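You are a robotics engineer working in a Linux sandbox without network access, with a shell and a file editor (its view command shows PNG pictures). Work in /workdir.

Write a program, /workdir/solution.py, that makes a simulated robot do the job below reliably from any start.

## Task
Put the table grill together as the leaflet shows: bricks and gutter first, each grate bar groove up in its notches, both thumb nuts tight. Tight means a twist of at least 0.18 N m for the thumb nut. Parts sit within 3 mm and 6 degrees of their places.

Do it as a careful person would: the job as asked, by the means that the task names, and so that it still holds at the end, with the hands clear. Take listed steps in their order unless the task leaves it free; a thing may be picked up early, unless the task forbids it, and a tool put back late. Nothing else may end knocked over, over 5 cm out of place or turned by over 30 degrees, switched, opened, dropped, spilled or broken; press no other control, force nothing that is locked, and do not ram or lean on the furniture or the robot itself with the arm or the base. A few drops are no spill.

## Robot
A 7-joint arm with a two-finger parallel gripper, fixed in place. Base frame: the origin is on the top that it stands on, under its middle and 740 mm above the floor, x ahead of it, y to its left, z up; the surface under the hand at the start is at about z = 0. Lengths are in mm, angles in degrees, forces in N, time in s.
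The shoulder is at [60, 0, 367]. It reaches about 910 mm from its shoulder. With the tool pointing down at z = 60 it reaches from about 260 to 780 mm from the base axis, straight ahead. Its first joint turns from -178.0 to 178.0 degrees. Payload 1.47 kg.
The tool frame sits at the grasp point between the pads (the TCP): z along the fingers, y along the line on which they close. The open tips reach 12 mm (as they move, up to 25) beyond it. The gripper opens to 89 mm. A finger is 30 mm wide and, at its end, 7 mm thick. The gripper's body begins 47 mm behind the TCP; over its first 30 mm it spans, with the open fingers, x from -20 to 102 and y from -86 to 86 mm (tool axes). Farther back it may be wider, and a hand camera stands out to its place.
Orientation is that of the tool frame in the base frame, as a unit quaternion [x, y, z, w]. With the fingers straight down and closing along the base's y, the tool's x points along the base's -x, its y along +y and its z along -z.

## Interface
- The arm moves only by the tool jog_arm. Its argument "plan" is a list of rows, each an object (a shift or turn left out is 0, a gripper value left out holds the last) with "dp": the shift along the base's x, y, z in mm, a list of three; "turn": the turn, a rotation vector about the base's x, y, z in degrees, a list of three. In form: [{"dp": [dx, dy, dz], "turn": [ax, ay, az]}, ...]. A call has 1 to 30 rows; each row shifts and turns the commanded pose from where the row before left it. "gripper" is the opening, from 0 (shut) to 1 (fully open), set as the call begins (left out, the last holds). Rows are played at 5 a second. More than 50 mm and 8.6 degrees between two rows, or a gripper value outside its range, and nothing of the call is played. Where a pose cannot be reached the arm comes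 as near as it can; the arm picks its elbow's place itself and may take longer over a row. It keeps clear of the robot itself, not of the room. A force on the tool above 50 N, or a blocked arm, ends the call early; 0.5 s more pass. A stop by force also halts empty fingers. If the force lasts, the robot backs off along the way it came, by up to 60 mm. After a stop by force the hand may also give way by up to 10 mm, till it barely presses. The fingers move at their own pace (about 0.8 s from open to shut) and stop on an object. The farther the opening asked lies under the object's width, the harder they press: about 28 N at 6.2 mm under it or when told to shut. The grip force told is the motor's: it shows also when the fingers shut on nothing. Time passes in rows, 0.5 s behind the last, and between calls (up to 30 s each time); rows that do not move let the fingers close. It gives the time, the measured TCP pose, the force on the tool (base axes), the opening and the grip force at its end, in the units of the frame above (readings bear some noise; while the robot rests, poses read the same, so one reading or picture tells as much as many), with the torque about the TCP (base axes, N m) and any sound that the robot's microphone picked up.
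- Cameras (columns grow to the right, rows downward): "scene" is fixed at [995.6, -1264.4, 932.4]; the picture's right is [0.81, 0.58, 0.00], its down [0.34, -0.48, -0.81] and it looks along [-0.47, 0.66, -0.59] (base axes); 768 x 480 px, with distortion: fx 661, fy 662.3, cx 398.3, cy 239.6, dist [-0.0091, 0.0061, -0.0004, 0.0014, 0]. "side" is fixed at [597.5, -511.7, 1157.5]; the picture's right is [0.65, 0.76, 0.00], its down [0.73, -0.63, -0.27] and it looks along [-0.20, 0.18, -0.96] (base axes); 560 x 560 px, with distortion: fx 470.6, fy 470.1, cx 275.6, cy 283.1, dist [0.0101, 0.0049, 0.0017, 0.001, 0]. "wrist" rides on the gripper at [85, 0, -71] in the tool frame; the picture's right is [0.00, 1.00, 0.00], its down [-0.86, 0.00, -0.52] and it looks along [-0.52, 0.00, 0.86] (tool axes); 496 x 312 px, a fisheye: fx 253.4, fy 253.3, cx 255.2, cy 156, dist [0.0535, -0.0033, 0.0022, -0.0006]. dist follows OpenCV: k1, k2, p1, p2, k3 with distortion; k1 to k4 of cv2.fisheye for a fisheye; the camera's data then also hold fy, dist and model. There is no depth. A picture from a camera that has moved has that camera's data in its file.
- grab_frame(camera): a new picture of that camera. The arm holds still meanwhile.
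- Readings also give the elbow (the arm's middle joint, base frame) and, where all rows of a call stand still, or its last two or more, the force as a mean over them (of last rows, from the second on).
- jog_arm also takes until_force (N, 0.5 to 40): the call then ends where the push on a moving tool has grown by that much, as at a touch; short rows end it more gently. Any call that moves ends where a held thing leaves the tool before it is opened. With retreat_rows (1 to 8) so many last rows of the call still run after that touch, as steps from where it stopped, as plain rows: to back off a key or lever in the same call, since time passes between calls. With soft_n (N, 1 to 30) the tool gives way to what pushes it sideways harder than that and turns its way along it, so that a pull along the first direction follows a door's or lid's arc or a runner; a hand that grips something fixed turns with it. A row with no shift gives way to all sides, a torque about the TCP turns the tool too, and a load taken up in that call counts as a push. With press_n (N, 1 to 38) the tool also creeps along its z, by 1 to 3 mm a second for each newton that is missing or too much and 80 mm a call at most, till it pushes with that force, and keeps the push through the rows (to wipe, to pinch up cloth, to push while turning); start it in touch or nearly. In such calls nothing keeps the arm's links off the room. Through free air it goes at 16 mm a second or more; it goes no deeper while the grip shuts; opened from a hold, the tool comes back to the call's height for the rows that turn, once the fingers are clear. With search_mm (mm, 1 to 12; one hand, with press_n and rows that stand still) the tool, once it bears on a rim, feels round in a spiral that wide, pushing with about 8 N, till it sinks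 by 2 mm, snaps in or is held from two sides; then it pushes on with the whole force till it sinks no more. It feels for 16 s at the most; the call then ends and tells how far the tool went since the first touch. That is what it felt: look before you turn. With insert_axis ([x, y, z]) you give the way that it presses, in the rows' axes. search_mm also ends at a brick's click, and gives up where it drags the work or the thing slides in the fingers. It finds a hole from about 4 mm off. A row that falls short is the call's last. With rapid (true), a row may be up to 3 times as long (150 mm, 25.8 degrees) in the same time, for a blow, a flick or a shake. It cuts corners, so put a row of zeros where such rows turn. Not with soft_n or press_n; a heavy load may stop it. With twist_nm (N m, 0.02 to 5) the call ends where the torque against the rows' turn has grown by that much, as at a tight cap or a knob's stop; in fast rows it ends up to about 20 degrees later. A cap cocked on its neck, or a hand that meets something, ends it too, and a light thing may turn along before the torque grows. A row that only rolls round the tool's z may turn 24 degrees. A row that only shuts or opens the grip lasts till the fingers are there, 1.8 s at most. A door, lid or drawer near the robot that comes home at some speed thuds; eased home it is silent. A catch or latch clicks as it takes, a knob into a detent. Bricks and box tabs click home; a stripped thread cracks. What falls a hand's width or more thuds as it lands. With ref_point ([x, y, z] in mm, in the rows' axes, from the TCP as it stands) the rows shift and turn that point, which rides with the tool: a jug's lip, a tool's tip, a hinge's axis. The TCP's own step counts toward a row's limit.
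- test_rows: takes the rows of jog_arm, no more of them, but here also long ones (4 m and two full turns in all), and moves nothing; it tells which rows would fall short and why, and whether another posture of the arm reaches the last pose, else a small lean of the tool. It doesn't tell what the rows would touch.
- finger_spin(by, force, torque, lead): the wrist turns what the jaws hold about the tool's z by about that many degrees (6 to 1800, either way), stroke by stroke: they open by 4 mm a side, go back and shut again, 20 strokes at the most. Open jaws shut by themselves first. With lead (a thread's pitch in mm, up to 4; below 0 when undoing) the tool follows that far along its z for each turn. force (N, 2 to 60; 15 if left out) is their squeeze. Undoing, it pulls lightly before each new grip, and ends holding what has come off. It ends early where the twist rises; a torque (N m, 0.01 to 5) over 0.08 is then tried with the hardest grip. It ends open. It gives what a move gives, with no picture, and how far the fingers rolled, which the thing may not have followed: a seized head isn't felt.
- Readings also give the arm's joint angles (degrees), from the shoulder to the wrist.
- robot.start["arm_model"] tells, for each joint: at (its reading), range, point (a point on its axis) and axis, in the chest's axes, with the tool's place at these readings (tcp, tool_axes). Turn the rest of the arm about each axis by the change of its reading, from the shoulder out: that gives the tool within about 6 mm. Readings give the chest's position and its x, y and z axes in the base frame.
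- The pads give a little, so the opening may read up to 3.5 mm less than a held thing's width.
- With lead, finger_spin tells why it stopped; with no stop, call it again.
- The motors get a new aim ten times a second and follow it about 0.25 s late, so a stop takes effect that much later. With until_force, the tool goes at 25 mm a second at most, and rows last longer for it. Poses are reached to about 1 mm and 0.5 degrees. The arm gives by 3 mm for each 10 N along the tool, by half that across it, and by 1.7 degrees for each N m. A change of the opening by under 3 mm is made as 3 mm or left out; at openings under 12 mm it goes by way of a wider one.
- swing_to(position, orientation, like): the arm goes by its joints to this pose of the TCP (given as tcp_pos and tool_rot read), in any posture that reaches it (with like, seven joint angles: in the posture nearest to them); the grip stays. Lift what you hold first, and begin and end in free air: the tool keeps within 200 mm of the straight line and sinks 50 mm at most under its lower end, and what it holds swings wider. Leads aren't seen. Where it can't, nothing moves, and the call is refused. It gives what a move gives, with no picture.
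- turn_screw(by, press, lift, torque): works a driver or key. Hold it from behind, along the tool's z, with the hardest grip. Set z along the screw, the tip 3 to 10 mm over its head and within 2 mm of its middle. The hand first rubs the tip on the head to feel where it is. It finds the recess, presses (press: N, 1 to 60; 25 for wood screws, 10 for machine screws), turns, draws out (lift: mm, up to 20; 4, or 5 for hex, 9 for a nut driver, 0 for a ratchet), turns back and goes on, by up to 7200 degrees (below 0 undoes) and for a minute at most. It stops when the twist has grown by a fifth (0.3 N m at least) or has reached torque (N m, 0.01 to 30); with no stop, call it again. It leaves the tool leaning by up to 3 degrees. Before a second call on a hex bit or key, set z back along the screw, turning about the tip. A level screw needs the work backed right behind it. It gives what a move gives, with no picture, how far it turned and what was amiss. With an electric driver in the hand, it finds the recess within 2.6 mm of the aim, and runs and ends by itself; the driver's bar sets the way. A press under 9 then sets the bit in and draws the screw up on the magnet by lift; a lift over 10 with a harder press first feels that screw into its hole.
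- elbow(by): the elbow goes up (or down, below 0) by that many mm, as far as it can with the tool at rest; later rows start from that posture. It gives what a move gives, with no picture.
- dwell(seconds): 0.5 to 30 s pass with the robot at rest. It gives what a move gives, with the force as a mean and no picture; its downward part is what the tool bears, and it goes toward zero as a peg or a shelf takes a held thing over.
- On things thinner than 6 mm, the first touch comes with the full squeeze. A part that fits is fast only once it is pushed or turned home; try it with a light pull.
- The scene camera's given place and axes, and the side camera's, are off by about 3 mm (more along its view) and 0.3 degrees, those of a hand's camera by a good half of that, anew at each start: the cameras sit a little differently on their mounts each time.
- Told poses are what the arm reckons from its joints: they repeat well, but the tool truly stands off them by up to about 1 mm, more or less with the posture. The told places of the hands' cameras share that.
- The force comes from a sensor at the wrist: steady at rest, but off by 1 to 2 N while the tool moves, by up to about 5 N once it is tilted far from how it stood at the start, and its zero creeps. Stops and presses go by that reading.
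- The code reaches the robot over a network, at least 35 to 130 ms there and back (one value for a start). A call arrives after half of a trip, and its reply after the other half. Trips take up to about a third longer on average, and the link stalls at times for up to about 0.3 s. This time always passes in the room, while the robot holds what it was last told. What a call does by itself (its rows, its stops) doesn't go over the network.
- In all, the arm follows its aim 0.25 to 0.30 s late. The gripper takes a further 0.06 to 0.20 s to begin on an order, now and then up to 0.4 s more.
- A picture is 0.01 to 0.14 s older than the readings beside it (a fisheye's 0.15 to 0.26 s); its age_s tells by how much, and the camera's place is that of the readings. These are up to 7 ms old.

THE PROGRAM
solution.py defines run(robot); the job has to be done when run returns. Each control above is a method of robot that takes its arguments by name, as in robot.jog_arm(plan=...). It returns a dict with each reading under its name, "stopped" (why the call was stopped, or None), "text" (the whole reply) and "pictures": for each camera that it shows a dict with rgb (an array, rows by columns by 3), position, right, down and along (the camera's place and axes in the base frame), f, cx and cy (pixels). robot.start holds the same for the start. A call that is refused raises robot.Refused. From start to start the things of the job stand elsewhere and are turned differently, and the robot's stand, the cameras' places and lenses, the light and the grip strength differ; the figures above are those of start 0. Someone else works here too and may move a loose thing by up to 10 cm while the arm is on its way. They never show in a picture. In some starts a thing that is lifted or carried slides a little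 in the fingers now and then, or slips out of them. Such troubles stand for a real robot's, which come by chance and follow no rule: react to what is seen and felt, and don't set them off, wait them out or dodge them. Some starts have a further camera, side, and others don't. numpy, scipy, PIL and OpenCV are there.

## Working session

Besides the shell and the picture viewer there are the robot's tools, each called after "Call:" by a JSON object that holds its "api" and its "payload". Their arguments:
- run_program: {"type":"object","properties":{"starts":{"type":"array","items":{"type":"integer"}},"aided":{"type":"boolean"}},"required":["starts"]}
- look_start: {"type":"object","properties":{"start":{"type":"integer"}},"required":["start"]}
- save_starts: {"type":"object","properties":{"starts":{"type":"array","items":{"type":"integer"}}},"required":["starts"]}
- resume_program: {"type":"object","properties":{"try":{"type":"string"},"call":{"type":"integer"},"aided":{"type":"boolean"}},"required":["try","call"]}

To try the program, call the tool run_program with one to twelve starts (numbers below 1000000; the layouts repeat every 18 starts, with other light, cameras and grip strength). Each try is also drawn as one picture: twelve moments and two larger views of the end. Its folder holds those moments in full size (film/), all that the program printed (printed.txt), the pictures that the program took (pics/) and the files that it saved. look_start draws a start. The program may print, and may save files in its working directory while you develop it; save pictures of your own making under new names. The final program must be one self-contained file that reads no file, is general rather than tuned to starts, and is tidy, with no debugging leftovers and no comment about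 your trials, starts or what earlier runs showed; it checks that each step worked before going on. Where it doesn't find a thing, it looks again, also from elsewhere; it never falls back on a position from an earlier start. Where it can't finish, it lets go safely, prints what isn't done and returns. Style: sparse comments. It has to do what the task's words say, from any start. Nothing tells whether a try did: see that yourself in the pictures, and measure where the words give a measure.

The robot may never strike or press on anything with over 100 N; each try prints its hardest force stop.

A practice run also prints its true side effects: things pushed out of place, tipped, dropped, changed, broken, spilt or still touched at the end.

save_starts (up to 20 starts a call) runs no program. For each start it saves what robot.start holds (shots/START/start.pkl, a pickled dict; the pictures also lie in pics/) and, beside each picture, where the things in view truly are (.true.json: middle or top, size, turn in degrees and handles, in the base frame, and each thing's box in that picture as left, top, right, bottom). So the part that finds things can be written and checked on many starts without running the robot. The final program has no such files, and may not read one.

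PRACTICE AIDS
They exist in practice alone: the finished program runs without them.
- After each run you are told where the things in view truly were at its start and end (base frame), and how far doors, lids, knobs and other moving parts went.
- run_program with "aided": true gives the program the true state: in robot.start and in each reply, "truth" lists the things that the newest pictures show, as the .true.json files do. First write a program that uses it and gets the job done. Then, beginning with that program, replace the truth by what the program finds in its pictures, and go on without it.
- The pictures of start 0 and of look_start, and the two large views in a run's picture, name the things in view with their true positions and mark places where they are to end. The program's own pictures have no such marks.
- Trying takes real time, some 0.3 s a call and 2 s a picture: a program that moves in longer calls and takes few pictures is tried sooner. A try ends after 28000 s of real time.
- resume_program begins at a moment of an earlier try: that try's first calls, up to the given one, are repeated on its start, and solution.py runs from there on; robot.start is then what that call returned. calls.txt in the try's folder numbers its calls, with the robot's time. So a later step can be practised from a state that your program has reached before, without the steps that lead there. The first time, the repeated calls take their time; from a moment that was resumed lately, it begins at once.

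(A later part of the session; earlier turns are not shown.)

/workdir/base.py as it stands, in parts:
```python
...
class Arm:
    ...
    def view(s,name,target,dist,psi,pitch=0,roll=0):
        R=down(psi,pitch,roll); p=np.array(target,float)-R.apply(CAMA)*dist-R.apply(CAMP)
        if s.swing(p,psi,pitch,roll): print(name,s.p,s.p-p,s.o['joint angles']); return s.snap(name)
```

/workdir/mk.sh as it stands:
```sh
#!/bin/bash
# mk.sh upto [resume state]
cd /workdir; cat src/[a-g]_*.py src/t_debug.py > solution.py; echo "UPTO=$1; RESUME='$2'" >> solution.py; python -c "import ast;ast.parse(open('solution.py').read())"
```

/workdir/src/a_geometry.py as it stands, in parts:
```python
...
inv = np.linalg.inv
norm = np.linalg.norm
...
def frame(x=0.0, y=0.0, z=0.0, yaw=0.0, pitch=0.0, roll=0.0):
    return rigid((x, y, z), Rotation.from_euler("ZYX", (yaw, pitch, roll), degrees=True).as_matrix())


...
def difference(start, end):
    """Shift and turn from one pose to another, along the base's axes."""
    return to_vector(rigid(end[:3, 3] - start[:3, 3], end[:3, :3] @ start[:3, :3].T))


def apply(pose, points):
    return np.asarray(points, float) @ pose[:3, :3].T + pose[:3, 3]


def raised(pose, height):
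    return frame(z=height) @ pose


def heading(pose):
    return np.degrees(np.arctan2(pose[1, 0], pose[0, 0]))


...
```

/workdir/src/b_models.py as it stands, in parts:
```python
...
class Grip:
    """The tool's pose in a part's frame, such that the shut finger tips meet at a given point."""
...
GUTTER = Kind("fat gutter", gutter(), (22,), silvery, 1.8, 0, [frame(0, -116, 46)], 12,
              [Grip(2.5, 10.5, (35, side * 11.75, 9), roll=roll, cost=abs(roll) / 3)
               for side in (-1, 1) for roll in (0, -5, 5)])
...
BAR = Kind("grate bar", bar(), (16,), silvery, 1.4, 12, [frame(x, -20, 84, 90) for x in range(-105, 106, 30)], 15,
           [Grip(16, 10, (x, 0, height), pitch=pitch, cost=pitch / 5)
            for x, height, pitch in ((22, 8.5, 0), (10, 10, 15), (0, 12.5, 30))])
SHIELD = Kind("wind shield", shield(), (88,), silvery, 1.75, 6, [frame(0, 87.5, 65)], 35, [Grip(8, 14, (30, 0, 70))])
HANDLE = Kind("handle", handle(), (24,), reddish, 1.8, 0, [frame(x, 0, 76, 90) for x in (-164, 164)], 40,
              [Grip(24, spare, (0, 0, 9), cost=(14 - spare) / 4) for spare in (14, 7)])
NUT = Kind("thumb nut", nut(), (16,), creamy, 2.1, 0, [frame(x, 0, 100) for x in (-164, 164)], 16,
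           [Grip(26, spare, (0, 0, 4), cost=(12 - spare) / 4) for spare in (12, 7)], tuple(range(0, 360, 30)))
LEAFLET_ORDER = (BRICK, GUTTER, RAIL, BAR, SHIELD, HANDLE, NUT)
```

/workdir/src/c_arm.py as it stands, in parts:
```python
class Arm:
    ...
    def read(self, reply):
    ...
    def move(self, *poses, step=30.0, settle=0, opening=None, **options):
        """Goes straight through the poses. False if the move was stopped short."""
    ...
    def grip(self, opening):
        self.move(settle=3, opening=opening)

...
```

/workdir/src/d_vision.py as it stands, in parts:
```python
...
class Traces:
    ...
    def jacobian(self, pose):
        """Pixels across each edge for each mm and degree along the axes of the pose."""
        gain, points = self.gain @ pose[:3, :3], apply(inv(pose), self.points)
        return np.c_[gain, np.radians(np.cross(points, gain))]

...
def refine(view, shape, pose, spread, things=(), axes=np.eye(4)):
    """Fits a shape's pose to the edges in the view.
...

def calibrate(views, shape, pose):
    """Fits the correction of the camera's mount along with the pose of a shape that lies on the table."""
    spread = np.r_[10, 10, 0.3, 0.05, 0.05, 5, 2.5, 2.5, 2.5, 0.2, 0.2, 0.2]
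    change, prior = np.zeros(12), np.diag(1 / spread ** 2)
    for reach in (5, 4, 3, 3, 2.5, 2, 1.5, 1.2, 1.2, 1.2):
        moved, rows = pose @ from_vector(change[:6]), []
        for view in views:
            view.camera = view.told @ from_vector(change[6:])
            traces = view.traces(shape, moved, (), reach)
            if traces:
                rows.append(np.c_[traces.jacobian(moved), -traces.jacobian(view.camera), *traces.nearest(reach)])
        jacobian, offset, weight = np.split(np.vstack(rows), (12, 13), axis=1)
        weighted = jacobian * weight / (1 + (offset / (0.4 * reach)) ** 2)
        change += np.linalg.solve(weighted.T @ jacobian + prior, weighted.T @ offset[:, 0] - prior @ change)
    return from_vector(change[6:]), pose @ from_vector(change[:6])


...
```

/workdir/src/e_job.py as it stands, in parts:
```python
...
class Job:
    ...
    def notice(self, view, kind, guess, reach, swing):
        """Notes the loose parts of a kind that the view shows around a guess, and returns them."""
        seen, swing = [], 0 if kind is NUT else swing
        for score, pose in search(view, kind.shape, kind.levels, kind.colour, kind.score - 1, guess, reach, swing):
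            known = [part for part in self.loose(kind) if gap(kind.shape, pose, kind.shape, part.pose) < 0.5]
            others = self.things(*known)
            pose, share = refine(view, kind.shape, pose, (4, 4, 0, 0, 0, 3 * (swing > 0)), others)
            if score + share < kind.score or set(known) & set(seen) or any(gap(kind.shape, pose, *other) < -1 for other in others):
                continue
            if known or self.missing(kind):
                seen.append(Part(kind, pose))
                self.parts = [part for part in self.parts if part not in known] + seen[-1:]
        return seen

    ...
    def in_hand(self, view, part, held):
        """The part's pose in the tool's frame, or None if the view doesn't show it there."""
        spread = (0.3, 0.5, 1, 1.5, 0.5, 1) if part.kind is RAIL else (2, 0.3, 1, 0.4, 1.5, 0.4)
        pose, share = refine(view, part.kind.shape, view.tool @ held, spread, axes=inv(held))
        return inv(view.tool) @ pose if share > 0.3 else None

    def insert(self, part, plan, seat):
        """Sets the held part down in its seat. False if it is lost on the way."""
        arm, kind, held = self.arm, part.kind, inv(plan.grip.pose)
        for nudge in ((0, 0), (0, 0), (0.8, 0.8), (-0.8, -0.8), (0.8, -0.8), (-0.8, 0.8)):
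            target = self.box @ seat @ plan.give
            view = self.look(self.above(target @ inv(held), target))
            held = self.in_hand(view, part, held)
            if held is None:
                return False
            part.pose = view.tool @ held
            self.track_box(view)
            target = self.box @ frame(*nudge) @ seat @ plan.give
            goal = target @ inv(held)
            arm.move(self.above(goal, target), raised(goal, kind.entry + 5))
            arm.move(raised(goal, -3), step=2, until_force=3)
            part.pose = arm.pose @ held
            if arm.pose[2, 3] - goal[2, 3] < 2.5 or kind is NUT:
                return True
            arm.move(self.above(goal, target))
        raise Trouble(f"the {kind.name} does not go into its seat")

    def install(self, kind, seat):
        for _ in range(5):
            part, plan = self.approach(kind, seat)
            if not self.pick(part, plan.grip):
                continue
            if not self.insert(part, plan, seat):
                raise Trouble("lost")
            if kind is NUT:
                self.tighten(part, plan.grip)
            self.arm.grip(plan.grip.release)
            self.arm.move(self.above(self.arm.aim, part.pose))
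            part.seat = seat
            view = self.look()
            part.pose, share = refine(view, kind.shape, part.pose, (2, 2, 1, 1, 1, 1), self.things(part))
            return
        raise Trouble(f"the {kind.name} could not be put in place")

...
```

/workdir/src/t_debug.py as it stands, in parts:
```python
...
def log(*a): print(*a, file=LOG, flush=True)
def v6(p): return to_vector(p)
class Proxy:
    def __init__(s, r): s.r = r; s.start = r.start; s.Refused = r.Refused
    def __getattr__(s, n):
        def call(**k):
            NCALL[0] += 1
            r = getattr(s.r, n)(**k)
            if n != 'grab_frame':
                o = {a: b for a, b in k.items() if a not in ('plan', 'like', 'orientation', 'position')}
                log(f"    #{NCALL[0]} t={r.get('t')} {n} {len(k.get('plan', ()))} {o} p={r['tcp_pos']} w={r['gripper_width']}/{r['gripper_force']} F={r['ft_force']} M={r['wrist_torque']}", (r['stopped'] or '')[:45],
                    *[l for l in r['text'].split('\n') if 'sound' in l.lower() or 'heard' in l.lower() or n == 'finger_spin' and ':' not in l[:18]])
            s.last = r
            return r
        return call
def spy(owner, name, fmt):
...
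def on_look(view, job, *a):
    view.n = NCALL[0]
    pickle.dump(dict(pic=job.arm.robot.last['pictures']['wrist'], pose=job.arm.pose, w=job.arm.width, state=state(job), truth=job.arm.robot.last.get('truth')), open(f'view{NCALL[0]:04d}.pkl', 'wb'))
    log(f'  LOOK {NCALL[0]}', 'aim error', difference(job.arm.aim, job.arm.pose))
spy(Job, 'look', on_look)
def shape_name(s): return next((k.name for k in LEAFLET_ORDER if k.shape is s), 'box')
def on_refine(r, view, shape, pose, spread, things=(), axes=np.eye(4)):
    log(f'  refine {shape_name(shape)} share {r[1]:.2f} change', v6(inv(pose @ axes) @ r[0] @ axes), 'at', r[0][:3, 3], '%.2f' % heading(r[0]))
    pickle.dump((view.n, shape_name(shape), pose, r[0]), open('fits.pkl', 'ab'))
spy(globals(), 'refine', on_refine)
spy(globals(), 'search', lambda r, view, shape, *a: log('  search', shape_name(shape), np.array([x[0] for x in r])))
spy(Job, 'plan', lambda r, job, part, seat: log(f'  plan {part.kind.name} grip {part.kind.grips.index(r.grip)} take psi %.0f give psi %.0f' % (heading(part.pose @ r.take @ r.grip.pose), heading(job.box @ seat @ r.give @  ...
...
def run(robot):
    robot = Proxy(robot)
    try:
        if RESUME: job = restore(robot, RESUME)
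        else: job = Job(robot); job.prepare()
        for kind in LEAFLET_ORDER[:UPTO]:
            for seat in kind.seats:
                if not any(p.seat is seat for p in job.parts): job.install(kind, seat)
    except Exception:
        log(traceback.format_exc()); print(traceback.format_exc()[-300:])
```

View /workdir/v/a.png

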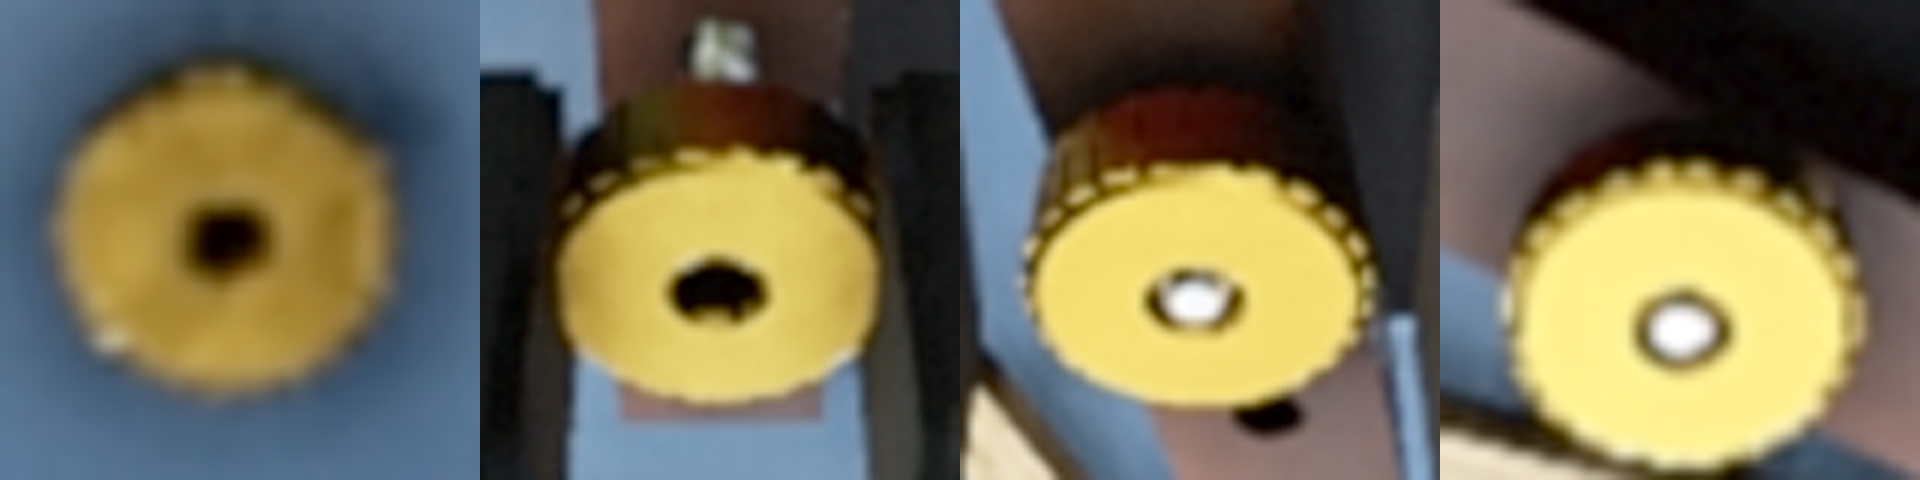

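```bash
cd /workdir && for d in runs/008* runs/009_start9 runs/009_start1[0-3]; do echo $d $(stat -c %y $d/solution.py | cut -c12-19) $(stat -c %y $d/survey.pkl | cut -c12-19) $(stat -c %y $d/film.png | cut -c12-19) $(tail -1 $d/calls.txt); done; nproc; ps aux | head -20 | cut -c1-150
```

```text
runs/008_start0 01:28:03 01:28:27 00:00:00 24 26.9 s grab_frame
runs/008_start1 01:28:24 01:28:49 00:00:00 24 28.9 s grab_frame
runs/008_start2 01:28:15 01:28:41 00:00:00 24 31.3 s grab_frame
runs/008_start3 01:28:13 01:28:37 00:00:00 24 27.9 s grab_frame
runs/008_start4 01:28:03 01:28:30 00:00:00 24 29.8 s grab_frame
runs/008_start5 01:28:13 01:28:39 00:00:00 24 28.2 s grab_frame
runs/008_start6 01:28:03 01:28:28 00:00:00 24 29.9 s grab_frame
runs/008_start7 01:28:15 01:28:41 00:00:00 24 30.3 s grab_frame
runs/008_start8 01:28:03 01:28:29 00:00:00 24 29.3 s grab_frame
runs/009_start9 01:30:26 01:30:53 00:00:00 24 28.7 s grab_frame
runs/009_start10 01:30:25 01:30:51 00:00:00 24 28.8 s grab_frame
runs/009_start11 01:30:13 01:30:39 00:00:00 24 30.2 s grab_frame
runs/009_start12 01:30:14 01:30:40 00:00:00 24 29.3 s grab_frame
runs/009_start13 01:30:36 01:31:03 00:00:00 24 27.7 s grab_frame
2
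USER       PID %CPU %MEM    VSZ   RSS TTY      STAT START   TIME COMMAND
root         1  0.3  0.3  65108 13072 ?        S<Ll 00:40   0:22 /process_api --firecracker-init --addr 0.0.0.0:2024 --max-ws-buffer-size 32768 --bloc
root         2  0.0  0.0      0     0 ?        S    00:40   0:00 [kthreadd]
root         3  0.0  0.0      0     0 ?        S    00:40   0:00 [pool_workqueue_release]
root         4  0.0  0.0      0     0 ?        I<   00:40   0:00 [kworker/R-rcu_gp]
root         5  0.0  0.0      0     0 ?        I<   00:40   0:00 [kworker/R-sync_wq]
root         6  0.0  0.0      0     0 ?        I<   00:40   0:00 [kworker/R-kvfree_rcu_reclaim]
root         7  0.0  0.0      0     0 ?        I<   00:40   0:00 [kworker/R-slub_flushwq]
root         8  0.0  0.0      0     0 ?        I<   00:40   0:00 [kworker/R-netns]
root        10  0.0  0.0      0     0 ?        I<   00:40   0:00 [kworker/0:0H-kblockd]
root        13  0.0  0.0      0     0 ?        I<   00:40   0:00 [kworker/R-mm_percpu_wq]
root        14  0.0  0.0      0     0 ?        S    00:40   0:00 [ksoftirqd/0]
root        15  0.0  0.0      0     0 ?        I    00:40   0:00 [rcu_preempt]
root        16  0.0  0.0      0     0 ?        S    00:40   0:00 [rcu_exp_par_gp_kthread_worker/0]
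root        17  0.0  0.0      0     0 ?        S    00:40   0:00 [rcu_exp_gp_kthread_worker]
root        18  0.0  0.0      0     0 ?        S    00:40   0:00 [migration/0]
root        19  0.0  0.0      0     0 ?        I<   00:40   0:00 [kworker/R-vmap_drain]
root        20  0.0  0.0      0     0 ?        I<   00:40   0:00 [kworker/R-vmap_drain_helpers]
root        21  0.0  0.0      0     0 ?        S    00:40   0:00 [cpuhp/0]
root        22  0.0  0.0      0     0 ?        S    00:40   0:00 [cpuhp/1]
```

```bash
cd /workdir && python - <<'E'
p='src/d_vision.py';s=open(p).read()
s=s.replace('''def calibrate(views''','''def slide(view, shape, pose, reach, things=()):
    """The pose, shifted along its length by up to reach, at which the shape's edges meet the strongest of the view's."""
    traces = view.traces(shape, pose, things, 3 * reach)
    if not traces:
        return pose
    shifts, strength = np.arange(-reach, reach + 0.1, 0.25), np.sqrt(norm(traces.slope, axis=2))
    merit = sum(abs(gain) * np.interp(gain * shifts, traces.offsets, row)
                for gain, row in zip(traces.jacobian(pose)[:, 0], strength))
    return pose @ frame(shifts[np.argmax(merit * (1 - 0.2 * (shifts / reach) ** 2))])


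def calibrate(views''')
open(p,'w').write(s)
p='src/b_models.py';s=open(p).read()
s=s.replace('[frame(x, 0, 76, 90) for x in (-164, 164)]','[frame(x, 0, 76, 90) for x in (-163.5, 163.5)]')
s=s.replace('[frame(x, 0, 100) for x in (-164, 164)], 16,','[frame(x, 0, 100) for x in (-163.5, 163.5)], 16,')
s=s.replace('[Grip(26, spare, (0, 0, 4), cost=(12 - spare) / 4) for spare in (12, 7)]','[Grip(25.5, spare, (0, 0, 4), cost=(13 - spare) / 4) for spare in (13, 8)]')
open(p,'w').write(s)
p='src/e_job.py';s=open(p).read()
s=s.replace('''            pose, share = refine(view, kind.shape, pose, (4, 4, 0, 0, 0, 3 * (swing > 0)), others)
''','''            pose, share = refine(view, kind.shape, pose, (4, 4, 0, 0, 0, 3 * (swing > 0)), others)
            if kind in (BAR, SHIELD, GUTTER):
                pose = slide(view, kind.shape, pose, 8, others)
                pose, share = refine(view, kind.shape, pose, (1, 1, 0, 0, 0, 1), others)
''')
s=s.replace('''        for nudge in ((0, 0), (0, 0), (0.8''','''        nominal = held
        for nudge in ((0, 0), (0, 0), (0.8''')
s=s.replace("held = self.in_hand(view, part, held)","held = self.in_hand(view, part, nominal)")
s=s.replace('''            part.pose = arm.pose @ held
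            if arm.pose[2, 3] - goal[2, 3] < 2.5 or kind is NUT:
                return True
''','''            if kind in (HANDLE, NUT) and arm.pose[2, 3] - goal[2, 3] > kind.entry - 3:
                arm.move(settle=3, press_n=6, search_mm=4)
                arm.move(raised(arm.aim, goal[2, 3] - 3 - arm.aim[2, 3]), step=2, until_force=3)
            part.pose = arm.pose @ held
            if arm.pose[2, 3] - goal[2, 3] < (9 if kind is NUT else 2.5):
                return True
''')
s=s.replace('''    def install(self''','''    def tighten(self, part, grip):
        arm = self.arm
        for _ in range(5):
            arm.read(arm.robot.finger_spin(by=900, torque=0.26, lead=1))
            arm.aim = arm.pose
            if arm.stopped:
                break
        part.pose = arm.pose @ inv(grip.pose)

    def install(self''')
open(p,'w').write(s)
p='src/t_debug.py';s=open(p).read()
s=s.replace('''    log(f'  LOOK {NCALL[0]}', 'aim error', difference(job.arm.aim, job.arm.pose))
''','''    log(f'  LOOK {NCALL[0]}', 'aim error', difference(job.arm.aim, job.arm.pose))
    for t in job.arm.robot.last.get('truth') or ():
        c = apply(inv(job.arm.pose), t['centre'])
        if norm(c) < 85 and job.arm.robot.grip > 5: log('  TRUE in hand', t['name'], c, 'yaw %.0f' % ((t['yaw'] - heading(job.arm.pose) + 45) % 90 - 45), 'tilt', t['tilt'])
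''')
s=s.replace("            s.last = r\n","            s.last = r; s.grip = r.get('gripper_force', getattr(s, '_g', 0)); s._g = s.grip\n").replace("s.Refused = r.Refused","s.Refused = r.Refused; s._g = 0")
s=s.replace("[l for l in r['text'].split('\\n') if 'sound' in l.lower() or 'heard' in l.lower() or n == 'finger_spin' and ':' not in l[:18]]","[f'{a}={b}' for a, b in r.items() if a not in KNOWN]")
s=s.replace("class Proxy:","KNOWN = ('stopped', 'text', 't', 'tcp_pos', 'tool_rot', 'ft_force', 'mean force', 'wrist_torque', 'gripper_width', 'gripper_force', 'joint angles', 'elbow', 'chest position', 'chest axes', 'pictures', 'truth')\nclass Proxy:")
s=s.replace("        log(traceback.format_exc()); print(traceback.format_exc()[-300:])","        log(traceback.format_exc()); print(traceback.format_exc()[-100:]); robot.grab_frame(camera='scene')")
s=s.replace("spy(globals(), 'refine', on_refine)","spy(globals(), 'refine', on_refine)\nspy(globals(), 'slide', lambda r, view, shape, pose, *a: log('  slide %.2f' % (inv(pose) @ r)[0, 3]))")
open(p,'w').write(s)
E
./mk.sh 7
```

```text
(no output)
```

Call:
{"api": "run_program", "payload": {"starts": [1,2,3,4,5,6,7,8,9,10,11,12], "aided": true}}

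```text
start 1: the program ran to its end; ended at 225 s after 143 calls; force stops 0; side effects: none; picture: runs/020_start1/film.png
truly, at the start (base frame, mm): grill firebox middle [288.0, -323.0, 58.0], turned 92.0 degrees; firebrick middle [485.0, -478.0, 11.0], turned -180.0 degrees; firebrick middle [466.0, -401.0, 11.0], turned -178.0 degrees; firebrick middle [488.0, -284.0, 11.0], turned -178.0 degrees; fat gutter middle [292.0, 111.0, 11.0], turned 177.0 degrees; notched rail middle [269.0, -69.0, 20.0], turned 168.0 degrees; notched rail middle [278.0, -25.0, 20.0], turned 168.0 degrees; wind shield middle [288.0, 20.0, 50.0], turned 168.0 degrees; grate bar middle [421.0, -635.0, 18.0], turned -177.0 degrees; grate bar middle [385.0, -637.0, 18.0], turned -177.0 degrees; grate bar middle [350.0, -639.0, 18.0], turned -177.0 degrees; grate bar middle [314.0, -641.0, 18.0], turned -177.0 degrees; grate bar middle [278.0, -643.0, 18.0], turned -177.0 degrees; grate bar middle [242.0, -645.0, 18.0], turned -177.0 degrees; grate bar middle [206.0, -646.0, 18.0], turned -177.0 degrees; grate bar middle [170.0, -648.0, 18.0], turned -177.0 degrees
truly, at the end (base frame, mm): grill firebox middle [288.0, -323.0, 58.0], turned 92.0 degrees; firebrick middle [264.0, -245.0, 40.0], turned 92.0 degrees; firebrick middle [267.0, -324.0, 40.0], turned -88.0 degrees; firebrick middle [270.0, -403.0, 40.0], turned 92.0 degrees; fat gutter middle [383.0, -320.0, 57.0], turned -88.0 degrees; notched rail middle [269.0, -69.0, 20.0], turned 168.0 degrees; notched rail middle [278.0, -25.0, 20.0], turned 168.0 degrees; wind shield middle [288.0, 20.0, 50.0], turned 168.0 degrees; grate bar middle [421.0, -635.0, 18.0], turned -177.0 degrees; grate bar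 middle [385.0, -637.0, 18.0], turned -177.0 degrees; grate bar middle [350.0, -639.0, 18.0], turned -177.0 degrees; grate bar middle [314.0, -641.0, 18.0], turned -177.0 degrees; grate bar middle [278.0, -643.0, 18.0], turned -177.0 degrees; grate bar middle [242.0, -645.0, 18.0], turned -177.0 degrees; grate bar middle [206.0, -646.0, 18.0], turned -177.0 degrees; grate bar middle [170.0, -648.0, 18.0], turned -177.0 degrees
se Trouble(f"the {kind.name} is out of reach")
<run_path>.Trouble: the notched rail is out of reach

start 2: the program ran to its end; ended at 543 s after 367 calls; force stops 0; side effects: none; picture: runs/020_start2/film.png
truly, at the start (base frame, mm): grill firebox middle [256.0, -311.0, 58.0], turned 85.0 degrees; firebrick middle [479.0, -464.0, 11.0], turned -171.0 degrees; firebrick middle [471.0, -371.0, 11.0], turned 169.0 degrees; firebrick middle [463.0, -285.0, 11.0], turned 168.0 degrees; fat gutter middle [268.0, 108.0, 11.0], turned -174.0 degrees; notched rail middle [302.0, -72.0, 20.0], turned -174.0 degrees; notched rail middle [297.0, -27.0, 20.0], turned -174.0 degrees; wind shield middle [292.0, 18.0, 50.0], turned -174.0 degrees; grate bar middle [476.0, -646.0, 18.0], turned 176.0 degrees; grate bar middle [440.0, -644.0, 18.0], turned 176.0 degrees; grate bar middle [405.0, -641.0, 18.0], turned 176.0 degrees; grate bar middle [369.0, -639.0, 18.0], turned 176.0 degrees; grate bar middle [333.0, -636.0, 18.0], turned 176.0 degrees; grate bar middle [297.0, -634.0, 18.0], turned 176.0 degrees; grate bar middle [261.0, -631.0, 18.0], turned 176.0 degrees; grate bar middle [225.0, -629.0, 18.0], turned 176.0 degrees
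truly, at the end (base frame, mm): grill firebox middle [256.0, -311.0, 58.0], turned 85.0 degrees; firebrick middle [236.0, -309.0, 40.0], turned -96.0 degrees; firebrick middle [243.0, -231.0, 40.0], turned 85.0 degrees; firebrick middle [228.0, -387.0, 40.0], turned 84.0 degrees; fat gutter middle [351.0, -321.0, 57.0], turned -96.0 degrees; notched rail middle [301.0, -315.0, 79.0], turned 85.0 degrees; notched rail middle [211.0, -307.0, 79.0], turned 84.0 degrees; wind shield middle [150.0, -300.0, 109.0], turned 85.0 degrees; grate bar middle [245.0, -415.0, 90.0], turned 85.0 degrees; grate bar middle [248.0, -385.0, 90.0], turned 85.0 degrees; grate bar middle [251.0, -356.0, 90.0], turned 85.0 degrees; grate bar middle [255.0, -325.0, 90.0], turned -95.0 degrees; grate bar middle [257.0, -296.0, 90.0], turned -95.0 degrees; grate bar middle [259.0, -266.0, 90.0], turned 85.0 degrees; grate bar middle [263.0, -236.0, 90.0], turned 84.0 degrees; grate bar middle [266.0, -207.0, 90.0], turned -95.0 degrees
le: the arm was stopped on its way: the arm was blocked; the commanded pose is now the measured one

start 3: the program ran to its end; ended at 223 s after 161 calls; force stops 0; side effects: tg rail1 is still touched; picture: runs/020_start3/film.png
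truly, at the start (base frame, mm): grill firebox middle [243.0, -357.0, 58.0], turned 86.0 degrees; firebrick middle [451.0, -509.0, 11.0], turned -177.0 degrees; firebrick middle [482.0, -419.0, 11.0], turned 179.0 degrees; firebrick middle [435.0, -347.0, 11.0], turned 180.0 degrees; fat gutter middle [255.0, 56.0, 11.0], turned -178.0 degrees; notched rail middle [287.0, -111.0, 20.0], turned 179.0 degrees; notched rail middle [288.0, -66.0, 20.0], turned 179.0 degrees; wind shield middle [289.0, -20.0, 50.0], turned 179.0 degrees; grate bar middle [422.0, -676.0, 18.0], turned -178.0 degrees; grate bar middle [386.0, -677.0, 18.0], turned -178.0 degrees; grate bar middle [350.0, -678.0, 18.0], turned -178.0 degrees; grate bar middle [314.0, -680.0, 18.0], turned -178.0 degrees; grate bar middle [278.0, -681.0, 18.0], turned -178.0 degrees; grate bar middle [242.0, -682.0, 18.0], turned -178.0 degrees; grate bar middle [206.0, -683.0, 18.0], turned -178.0 degrees; grate bar middle [170.0, -685.0, 18.0], turned -178.0 degrees
truly, at the end (base frame, mm): grill firebox middle [243.0, -357.0, 58.0], turned 86.0 degrees; firebrick middle [224.0, -357.0, 40.0], turned -94.0 degrees; firebrick middle [218.0, -435.0, 40.0], turned 86.0 degrees; firebrick middle [229.0, -278.0, 40.0], turned 86.0 degrees; fat gutter middle [339.0, -365.0, 57.0], turned 86.0 degrees; notched rail middle [288.0, -361.0, 146.0], turned 87.0 degrees; notched rail middle [288.0, -66.0, 21.0], turned 179.0 degrees; wind shield middle [289.0, -20.0, 50.0], turned 179.0 degrees; grate bar middle [422.0, -676.0, 18.0], turned -178.0 degrees; grate bar middle [386.0, -677.0, 18.0], turned -178.0 degrees; grate bar middle [350.0, -678.0, 18.0], turned -178.0 degrees; grate bar middle [314.0, -680.0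, 18.0], turned -178.0 degrees; grate bar middle [278.0, -681.0, 18.0], turned -178.0 degrees; grate bar middle [242.0, -682.0, 18.0], turned -178.0 degrees; grate bar middle [206.0, -683.0, 18.0], turned -178.0 degrees; grate bar middle [170.0, -685.0, 18.0], turned -178.0 degrees
nd.name} does not go into its seat")
<run_path>.Trouble: the notched rail does not go into its seat

start 4: the program ran to its end; ended at 526 s after 380 calls; force stops 0; side effects: tg shield is still touched; picture: runs/020_start4/film.png
truly, at the start (base frame, mm): grill firebox middle [314.0, -294.0, 58.0], turned 95.0 degrees; firebrick middle [532.0, -466.0, 11.0], turned 178.0 degrees; firebrick middle [505.0, -376.0, 11.0], turned 168.0 degrees; firebrick middle [499.0, -281.0, 11.0], turned 175.0 degrees; fat gutter middle [338.0, 99.0, 11.0], turned -179.0 degrees; notched rail middle [362.0, -65.0, 20.0], turned -176.0 degrees; notched rail middle [359.0, -21.0, 20.0], turned -176.0 degrees; wind shield middle [356.0, 25.0, 50.0], turned -176.0 degrees; grate bar middle [520.0, -638.0, 18.0], turned 169.0 degrees; grate bar middle [485.0, -632.0, 18.0], turned 169.0 degrees; grate bar middle [449.0, -625.0, 18.0], turned 169.0 degrees; grate bar middle [414.0, -618.0, 18.0], turned 169.0 degrees; grate bar middle [379.0, -612.0, 18.0], turned 169.0 degrees; grate bar middle [343.0, -605.0, 18.0], turned 169.0 degrees; grate bar middle [308.0, -598.0, 18.0], turned 169.0 degrees; grate bar middle [272.0, -592.0, 18.0], turned 169.0 degrees
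truly, at the end (base frame, mm): grill firebox middle [314.0, -294.0, 58.0], turned 95.0 degrees; firebrick middle [295.0, -297.0, 40.0], turned -85.0 degrees; firebrick middle [301.0, -374.0, 40.0], turned 95.0 degrees; firebrick middle [288.0, -218.0, 40.0], turned 95.0 degrees; fat gutter middle [410.0, -287.0, 57.0], turned -85.0 degrees; notched rail middle [360.0, -291.0, 79.0], turned 95.0 degrees; notched rail middle [269.0, -299.0, 79.0], turned 95.0 degrees; wind shield middle [207.0, -307.0, 172.0], turned 95.0 degrees; grate bar middle [323.0, -400.0, 90.0], turned 95.0 degrees; grate bar middle [320.0, -370.0, 90.0], turned 95.0 degrees; grate bar middle [318.0, -340.0, 90.0], turned 95.0 degrees; grate bar middle [315.0, -310.0, 90.0], turned 95.0 degrees; grate bar middle [313.0, -280.0, 90.0], turned 95.0 degrees; grate bar middle [312.0, -250.0, 90.0], turned 95.0 degrees; grate bar middle [309.0, -221.0, 90.0], turned -85.0 degrees; grate bar middle [306.0, -190.0, 90.0], turned -85.0 degrees
ind.name} does not go into its seat")
<run_path>.Trouble: the wind shield does not go into its seat

start 5: the program ran to its end; ended at 952 s after 459 calls; force stops 0; side effects: none; picture: runs/020_start5/film.png
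truly, at the start (base frame, mm): grill firebox middle [310.0, -313.0, 58.0], turned 85.0 degrees; firebrick middle [537.0, -467.0, 11.0], turned 169.0 degrees; firebrick middle [492.0, -375.0, 11.0], turned -177.0 degrees; firebrick middle [536.0, -303.0, 11.0], turned 178.0 degrees; fat gutter middle [302.0, 105.0, 11.0], turned -173.0 degrees; notched rail middle [311.0, -62.0, 20.0], turned -174.0 degrees; notched rail middle [306.0, -17.0, 20.0], turned -174.0 degrees; wind shield middle [301.0, 28.0, 50.0], turned -174.0 degrees; grate bar middle [474.0, -645.0, 18.0], turned 176.0 degrees; grate bar middle [438.0, -643.0, 18.0], turned 176.0 degrees; grate bar middle [402.0, -640.0, 18.0], turned 176.0 degrees; grate bar middle [366.0, -638.0, 18.0], turned 176.0 degrees; grate bar middle [330.0, -636.0, 18.0], turned 176.0 degrees; grate bar middle [294.0, -633.0, 18.0], turned 176.0 degrees; grate bar middle [258.0, -631.0, 18.0], turned 176.0 degrees; grate bar middle [222.0, -629.0, 18.0], turned 176.0 degrees
truly, at the end (base frame, mm): grill firebox middle [310.0, -313.0, 58.0], turned 85.0 degrees; firebrick middle [297.0, -234.0, 40.0], turned -95.0 degrees; firebrick middle [290.0, -312.0, 40.0], turned -95.0 degrees; firebrick middle [283.0, -390.0, 40.0], turned 85.0 degrees; fat gutter middle [404.0, -321.0, 57.0], turned 85.0 degrees; notched rail middle [355.0, -317.0, 79.0], turned 85.0 degrees; notched rail middle [265.0, -309.0, 79.0], turned 85.0 degrees; wind shield middle [203.0, -304.0, 109.0], turned 85.0 degrees; grate bar middle [299.0, -418.0, 90.0], turned 85.0 degrees; grate bar middle [302.0, -388.0, 90.0], turned 85.0 degrees; grate bar middle [306.0, -358.0, 90.0], turned 85.0 degrees; grate bar middle [309.0, -328.0, 90.0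], turned -95.0 degrees; grate bar middle [314.0, -268.0, 90.0], turned 85.0 degrees; grate bar middle [312.0, -298.0, 90.0], turned -95.0 degrees; grate bar middle [319.0, -208.0, 90.0], turned 85.0 degrees; grate bar middle [316.0, -239.0, 90.0], turned -95.0 degrees

start 6: the program ran to its end; ended at 187 s after 124 calls; force stops 0; side effects: tg gutter is still touched; picture: runs/020_start6/film.png
truly, at the start (base frame, mm): grill firebox middle [262.0, -315.0, 58.0], turned 88.0 degrees; firebrick middle [463.0, -481.0, 11.0], turned -175.0 degrees; firebrick middle [472.0, -376.0, 11.0], turned 164.0 degrees; firebrick middle [438.0, -289.0, 11.0], turned 179.0 degrees; fat gutter middle [266.0, 88.0, 11.0], turned -174.0 degrees; notched rail middle [294.0, -68.0, 20.0], turned 180.0 degrees; notched rail middle [295.0, -23.0, 20.0], turned 180.0 degrees; wind shield middle [295.0, 23.0, 50.0], turned 180.0 degrees; grate bar middle [453.0, -628.0, 18.0], turned -179.0 degrees; grate bar middle [417.0, -628.0, 18.0], turned -179.0 degrees; grate bar middle [381.0, -629.0, 18.0], turned -179.0 degrees; grate bar middle [345.0, -629.0, 18.0], turned -179.0 degrees; grate bar middle [309.0, -630.0, 18.0], turned -179.0 degrees; grate bar middle [273.0, -630.0, 18.0], turned -179.0 degrees; grate bar middle [238.0, -631.0, 18.0], turned -179.0 degrees; grate bar middle [202.0, -631.0, 18.0], turned -179.0 degrees
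truly, at the end (base frame, mm): grill firebox middle [262.0, -315.0, 58.0], turned 88.0 degrees; firebrick middle [242.0, -316.0, 40.0], turned -92.0 degrees; firebrick middle [240.0, -394.0, 40.0], turned 88.0 degrees; firebrick middle [244.0, -236.0, 40.0], turned 88.0 degrees; fat gutter middle [359.0, -318.0, 143.0], turned 89.0 degrees; notched rail middle [294.0, -68.0, 20.0], turned 180.0 degrees; notched rail middle [295.0, -23.0, 20.0], turned 180.0 degrees; wind shield middle [295.0, 23.0, 50.0], turned 180.0 degrees; grate bar middle [453.0, -628.0, 18.0], turned -179.0 degrees; grate bar middle [417.0, -628.0, 18.0], turned -179.0 degrees; grate bar middle [381.0, -629.0, 18.0], turned -179.0 degrees; grate bar middle [345.0, -629.0, 18.0], turned -179.0 degrees; grate bar middle [309.0, -630.0, 18.0], turned -179.0 degrees; grate bar middle [273.0, -630.0, 18.0], turned -179.0 degrees; grate bar middle [238.0, -631.0, 18.0], turned -179.0 degrees; grate bar middle [202.0, -631.0, 18.0], turned -179.0 degrees
kind.name} does not go into its seat")
<run_path>.Trouble: the fat gutter does not go into its seat

start 7: the program ran to its end; ended at 76 s after 43 calls; force stops 0; side effects: none; picture: runs/020_start7/film.png
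truly, at the start (base frame, mm): grill firebox middle [289.0, -312.0, 58.0], turned 91.0 degrees; firebrick middle [473.0, -453.0, 11.0], turned -178.0 degrees; firebrick middle [475.0, -374.0, 11.0], turned -179.0 degrees; firebrick middle [490.0, -293.0, 11.0], turned 169.0 degrees; fat gutter middle [346.0, 82.0, 11.0], turned -180.0 degrees; notched rail middle [302.0, -90.0, 20.0], turned -176.0 degrees; notched rail middle [299.0, -45.0, 20.0], turned -176.0 degrees; wind shield middle [296.0, 0.0, 50.0], turned -176.0 degrees; grate bar middle [484.0, -639.0, 18.0], turned 180.0 degrees; grate bar middle [448.0, -639.0, 18.0], turned 180.0 degrees; grate bar middle [412.0, -639.0, 18.0], turned 180.0 degrees; grate bar middle [376.0, -639.0, 18.0], turned 180.0 degrees; grate bar middle [340.0, -638.0, 18.0], turned 180.0 degrees; grate bar middle [304.0, -638.0, 18.0], turned 180.0 degrees; grate bar middle [268.0, -638.0, 18.0], turned 180.0 degrees; grate bar middle [232.0, -637.0, 18.0], turned 180.0 degrees
truly, at the end (base frame, mm): grill firebox middle [289.0, -312.0, 58.0], turned 91.0 degrees; firebrick middle [473.0, -452.0, 11.0], turned -171.0 degrees; firebrick middle [475.0, -374.0, 11.0], turned -179.0 degrees; firebrick middle [490.0, -293.0, 11.0], turned 169.0 degrees; fat gutter middle [346.0, 82.0, 11.0], turned -180.0 degrees; notched rail middle [302.0, -90.0, 20.0], turned -176.0 degrees; notched rail middle [299.0, -45.0, 20.0], turned -176.0 degrees; wind shield middle [296.0, 0.0, 50.0], turned -176.0 degrees; grate bar middle [484.0, -639.0, 18.0], turned 180.0 degrees; grate bar middle [448.0, -639.0, 18.0], turned 180.0 degrees; grate bar middle [412.0, -639.0, 18.0], turned 180.0 degrees; grate bar middle [376.0, -639.0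, 18.0], turned 180.0 degrees; grate bar middle [340.0, -638.0, 18.0], turned 180.0 degrees; grate bar middle [304.0, -638.0, 18.0], turned 180.0 degrees; grate bar middle [268.0, -638.0, 18.0], turned 180.0 degrees; grate bar middle [232.0, -637.0, 18.0], turned 180.0 degrees
 **k)
  File "solution.py", line 820, in install
    raise Trouble("lost")
<run_path>.Trouble: lost

start 8: the program ran to its end; ended at 179 s after 124 calls; force stops 0; side effects: tg gutter is still touched; picture: runs/020_start8/film.png
truly, at the start (base frame, mm): grill firebox middle [257.0, -318.0, 58.0], turned 87.0 degrees; firebrick middle [444.0, -474.0, 11.0], turned 164.0 degrees; firebrick middle [439.0, -379.0, 11.0], turned 172.0 degrees; firebrick middle [436.0, -287.0, 11.0], turned -174.0 degrees; fat gutter middle [336.0, 101.0, 11.0], turned 180.0 degrees; notched rail middle [311.0, -68.0, 20.0], turned -178.0 degrees; notched rail middle [310.0, -23.0, 20.0], turned -178.0 degrees; wind shield middle [309.0, 23.0, 50.0], turned -178.0 degrees; grate bar middle [444.0, -635.0, 18.0], turned 177.0 degrees; grate bar middle [408.0, -633.0, 18.0], turned 177.0 degrees; grate bar middle [372.0, -631.0, 18.0], turned 177.0 degrees; grate bar middle [336.0, -629.0, 18.0], turned 177.0 degrees; grate bar middle [300.0, -627.0, 18.0], turned 177.0 degrees; grate bar middle [264.0, -626.0, 18.0], turned 177.0 degrees; grate bar middle [228.0, -624.0, 18.0], turned 177.0 degrees; grate bar middle [192.0, -622.0, 18.0], turned 177.0 degrees
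truly, at the end (base frame, mm): grill firebox middle [257.0, -318.0, 58.0], turned 87.0 degrees; firebrick middle [237.0, -317.0, 40.0], turned -93.0 degrees; firebrick middle [233.0, -395.0, 40.0], turned -93.0 degrees; firebrick middle [241.0, -238.0, 40.0], turned 87.0 degrees; fat gutter middle [355.0, -320.0, 142.0], turned 87.0 degrees; notched rail middle [311.0, -68.0, 20.0], turned -178.0 degrees; notched rail middle [310.0, -23.0, 20.0], turned -178.0 degrees; wind shield middle [309.0, 23.0, 50.0], turned -178.0 degrees; grate bar middle [444.0, -635.0, 18.0], turned 177.0 degrees; grate bar middle [408.0, -633.0, 18.0], turned 177.0 degrees; grate bar middle [372.0, -631.0, 18.0], turned 177.0 degrees; grate bar middle [336.0, -629.0, 18.0], turned 177.0 degrees; grate bar middle [300.0, -627.0, 18.0], turned 177.0 degrees; grate bar middle [264.0, -626.0, 18.0], turned 177.0 degrees; grate bar middle [228.0, -624.0, 18.0], turned 177.0 degrees; grate bar middle [192.0, -622.0, 18.0], turned 177.0 degrees
kind.name} does not go into its seat")
<run_path>.Trouble: the fat gutter does not go into its seat

start 9: the program ran to its end; ended at 475 s after 334 calls; force stops 0; side effects: tg shield is still touched; picture: runs/020_start9/film.png
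truly, at the start (base frame, mm): grill firebox middle [267.0, -287.0, 58.0], turned 89.0 degrees; firebrick middle [469.0, -464.0, 11.0], turned -176.0 degrees; firebrick middle [440.0, -389.0, 11.0], turned 178.0 degrees; firebrick middle [477.0, -295.0, 11.0], turned 164.0 degrees; fat gutter middle [297.0, 107.0, 11.0], turned 178.0 degrees; notched rail middle [310.0, -57.0, 20.0], turned -177.0 degrees; notched rail middle [308.0, -12.0, 20.0], turned -177.0 degrees; wind shield middle [306.0, 33.0, 50.0], turned -177.0 degrees; grate bar middle [434.0, -624.0, 18.0], turned 176.0 degrees; grate bar middle [399.0, -622.0, 18.0], turned 176.0 degrees; grate bar middle [363.0, -620.0, 18.0], turned 176.0 degrees; grate bar middle [327.0, -617.0, 18.0], turned 176.0 degrees; grate bar middle [291.0, -615.0, 18.0], turned 176.0 degrees; grate bar middle [255.0, -613.0, 18.0], turned 176.0 degrees; grate bar middle [219.0, -611.0, 18.0], turned 176.0 degrees; grate bar middle [183.0, -608.0, 18.0], turned 176.0 degrees
truly, at the end (base frame, mm): grill firebox middle [267.0, -287.0, 58.0], turned 89.0 degrees; firebrick middle [247.0, -288.0, 40.0], turned -91.0 degrees; firebrick middle [246.0, -366.0, 40.0], turned -90.0 degrees; firebrick middle [248.0, -209.0, 40.0], turned -91.0 degrees; fat gutter middle [363.0, -288.0, 57.0], turned 89.0 degrees; notched rail middle [311.0, -288.0, 79.0], turned 89.0 degrees; notched rail middle [221.0, -287.0, 79.0], turned 89.0 degrees; wind shield middle [158.0, -289.0, 174.0], turned 90.0 degrees; grate bar middle [266.0, -393.0, 90.0], turned 89.0 degrees; grate bar middle [266.0, -362.0, 90.0], turned 89.0 degrees; grate bar middle [266.0, -332.0, 90.0], turned -90.0 degrees; grate bar middle [266.0, -303.0, 90.0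], turned 89.0 degrees; grate bar middle [267.0, -272.0, 90.0], turned -90.0 degrees; grate bar middle [267.0, -242.0, 90.0], turned -91.0 degrees; grate bar middle [267.0, -213.0, 90.0], turned 89.0 degrees; grate bar middle [268.0, -182.0, 90.0], turned -91.0 degrees
ind.name} does not go into its seat")
<run_path>.Trouble: the wind shield does not go into its seat

start 10: the program ran to its end; ended at 440 s after 283 calls; force stops 0; side effects: tg bar5 is still touched; picture: runs/020_start10/film.png
truly, at the start (base frame, mm): grill firebox middle [330.0, -292.0, 58.0], turned 89.0 degrees; firebrick middle [514.0, -478.0, 11.0], turned -158.0 degrees; firebrick middle [511.0, -387.0, 11.0], turned 172.0 degrees; firebrick middle [524.0, -301.0, 11.0], turned -169.0 degrees; fat gutter middle [349.0, 110.0, 11.0], turned 177.0 degrees; notched rail middle [303.0, -59.0, 20.0], turned 175.0 degrees; notched rail middle [307.0, -14.0, 20.0], turned 175.0 degrees; wind shield middle [311.0, 31.0, 50.0], turned 175.0 degrees; grate bar middle [446.0, -637.0, 18.0], turned 174.0 degrees; grate bar middle [410.0, -633.0, 18.0], turned 174.0 degrees; grate bar middle [374.0, -630.0, 18.0], turned 174.0 degrees; grate bar middle [339.0, -626.0, 18.0], turned 174.0 degrees; grate bar middle [303.0, -622.0, 18.0], turned 174.0 degrees; grate bar middle [267.0, -619.0, 18.0], turned 174.0 degrees; grate bar middle [231.0, -615.0, 18.0], turned 174.0 degrees; grate bar middle [195.0, -612.0, 18.0], turned 174.0 degrees
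truly, at the end (base frame, mm): grill firebox middle [330.0, -292.0, 58.0], turned 89.0 degrees; firebrick middle [310.0, -293.0, 40.0], turned -91.0 degrees; firebrick middle [309.0, -371.0, 40.0], turned 89.0 degrees; firebrick middle [311.0, -214.0, 40.0], turned -91.0 degrees; fat gutter middle [426.0, -294.0, 57.0], turned -91.0 degrees; notched rail middle [375.0, -293.0, 79.0], turned 89.0 degrees; notched rail middle [284.0, -292.0, 79.0], turned 89.0 degrees; wind shield middle [311.0, 31.0, 50.0], turned 175.0 degrees; grate bar middle [327.0, -397.0, 90.0], turned 89.0 degrees; grate bar middle [327.0, -367.0, 90.0], turned 89.0 degrees; grate bar middle [328.0, -307.0, 90.0], turned 89.0 degrees; grate bar middle [329.0, -337.0, 90.0], turned -91.0 degrees; grate bar middle [330.0, -279.0, 132.0], turned -91.0 degrees; grate bar middle [267.0, -619.0, 18.0], turned 174.0 degrees; grate bar middle [231.0, -615.0, 18.0], turned 174.0 degrees; grate bar middle [195.0, -612.0, 18.0], turned 174.0 degrees
{kind.name} does not go into its seat")
<run_path>.Trouble: the grate bar does not go into its seat

start 11: the program ran to its end; ended at 189 s after 121 calls; force stops 0; side effects: none; picture: runs/020_start11/film.png
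truly, at the start (base frame, mm): grill firebox middle [248.0, -364.0, 58.0], turned 87.0 degrees; firebrick middle [455.0, -505.0, 11.0], turned -178.0 degrees; firebrick middle [432.0, -425.0, 11.0], turned -171.0 degrees; firebrick middle [470.0, -341.0, 11.0], turned 175.0 degrees; fat gutter middle [346.0, 50.0, 11.0], turned 175.0 degrees; notched rail middle [271.0, -118.0, 20.0], turned -174.0 degrees; notched rail middle [267.0, -74.0, 20.0], turned -174.0 degrees; wind shield middle [262.0, -28.0, 50.0], turned -174.0 degrees; grate bar middle [407.0, -667.0, 18.0], turned -180.0 degrees; grate bar middle [371.0, -667.0, 18.0], turned -180.0 degrees; grate bar middle [335.0, -668.0, 18.0], turned -180.0 degrees; grate bar middle [299.0, -668.0, 18.0], turned -180.0 degrees; grate bar middle [263.0, -668.0, 18.0], turned -180.0 degrees; grate bar middle [227.0, -668.0, 18.0], turned -180.0 degrees; grate bar middle [191.0, -669.0, 18.0], turned -180.0 degrees; grate bar middle [155.0, -669.0, 18.0], turned -180.0 degrees
truly, at the end (base frame, mm): grill firebox middle [248.0, -364.0, 58.0], turned 87.0 degrees; firebrick middle [228.0, -364.0, 40.0], turned -93.0 degrees; firebrick middle [223.0, -441.0, 40.0], turned -93.0 degrees; firebrick middle [232.0, -284.0, 40.0], turned -93.0 degrees; fat gutter middle [343.0, -370.0, 57.0], turned 87.0 degrees; notched rail middle [293.0, -367.0, 79.0], turned 87.0 degrees; notched rail middle [267.0, -74.0, 21.0], turned -174.0 degrees; wind shield middle [262.0, -28.0, 50.0], turned -174.0 degrees; grate bar middle [407.0, -667.0, 18.0], turned -180.0 degrees; grate bar middle [371.0, -667.0, 18.0], turned -180.0 degrees; grate bar middle [335.0, -668.0, 18.0], turned -180.0 degrees; grate bar middle [299.0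, -668.0, 18.0], turned -180.0 degrees; grate bar middle [263.0, -668.0, 18.0], turned -180.0 degrees; grate bar middle [227.0, -668.0, 18.0], turned -180.0 degrees; grate bar middle [191.0, -669.0, 18.0], turned -180.0 degrees; grate bar middle [155.0, -669.0, 18.0], turned -180.0 degrees
se Trouble(f"the {kind.name} is out of reach")
<run_path>.Trouble: the notched rail is out of reach

start 12: the program ran to its end; ended at 64 s after 37 calls; force stops 0; side effects: none; picture: runs/020_start12/film.png
truly, at the start (base frame, mm): grill firebox middle [267.0, -361.0, 58.0], turned 101.0 degrees; firebrick middle [468.0, -519.0, 11.0], turned 177.0 degrees; firebrick middle [474.0, -428.0, 11.0], turned -179.0 degrees; firebrick middle [469.0, -335.0, 11.0], turned -172.0 degrees; fat gutter middle [243.0, 25.0, 11.0], turned 179.0 degrees; notched rail middle [309.0, -122.0, 20.0], turned 174.0 degrees; notched rail middle [314.0, -77.0, 20.0], turned 174.0 degrees; wind shield middle [319.0, -32.0, 50.0], turned 174.0 degrees; grate bar middle [399.0, -674.0, 18.0], turned -175.0 degrees; grate bar middle [364.0, -677.0, 18.0], turned -175.0 degrees; grate bar middle [328.0, -680.0, 18.0], turned -175.0 degrees; grate bar middle [292.0, -683.0, 18.0], turned -175.0 degrees; grate bar middle [256.0, -686.0, 18.0], turned -175.0 degrees; grate bar middle [220.0, -689.0, 18.0], turned -175.0 degrees; grate bar middle [184.0, -692.0, 18.0], turned -175.0 degrees; grate bar middle [148.0, -695.0, 18.0], turned -175.0 degrees
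truly, at the end (base frame, mm): grill firebox middle [267.0, -361.0, 58.0], turned 101.0 degrees; firebrick middle [471.0, -510.0, 11.0], turned 158.0 degrees; firebrick middle [474.0, -428.0, 11.0], turned -179.0 degrees; firebrick middle [469.0, -335.0, 11.0], turned -172.0 degrees; fat gutter middle [243.0, 25.0, 11.0], turned 179.0 degrees; notched rail middle [309.0, -122.0, 20.0], turned 174.0 degrees; notched rail middle [314.0, -77.0, 20.0], turned 174.0 degrees; wind shield middle [319.0, -32.0, 50.0], turned 174.0 degrees; grate bar middle [399.0, -674.0, 18.0], turned -175.0 degrees; grate bar middle [364.0, -677.0, 18.0], turned -175.0 degrees; grate bar middle [328.0, -680.0, 18.0], turned -175.0 degrees; grate bar middle [292.0, -683.0, 18.0], turned -175.0 degrees; grate bar middle [256.0, -686.0, 18.0], turned -175.0 degrees; grate bar middle [220.0, -689.0, 18.0], turned -175.0 degrees; grate bar middle [184.0, -692.0, 18.0], turned -175.0 degrees; grate bar middle [148.0, -695.0, 18.0], turned -175.0 degrees
 **k)
  File "solution.py", line 820, in install
    raise Trouble("lost")
<run_path>.Trouble: lost
```

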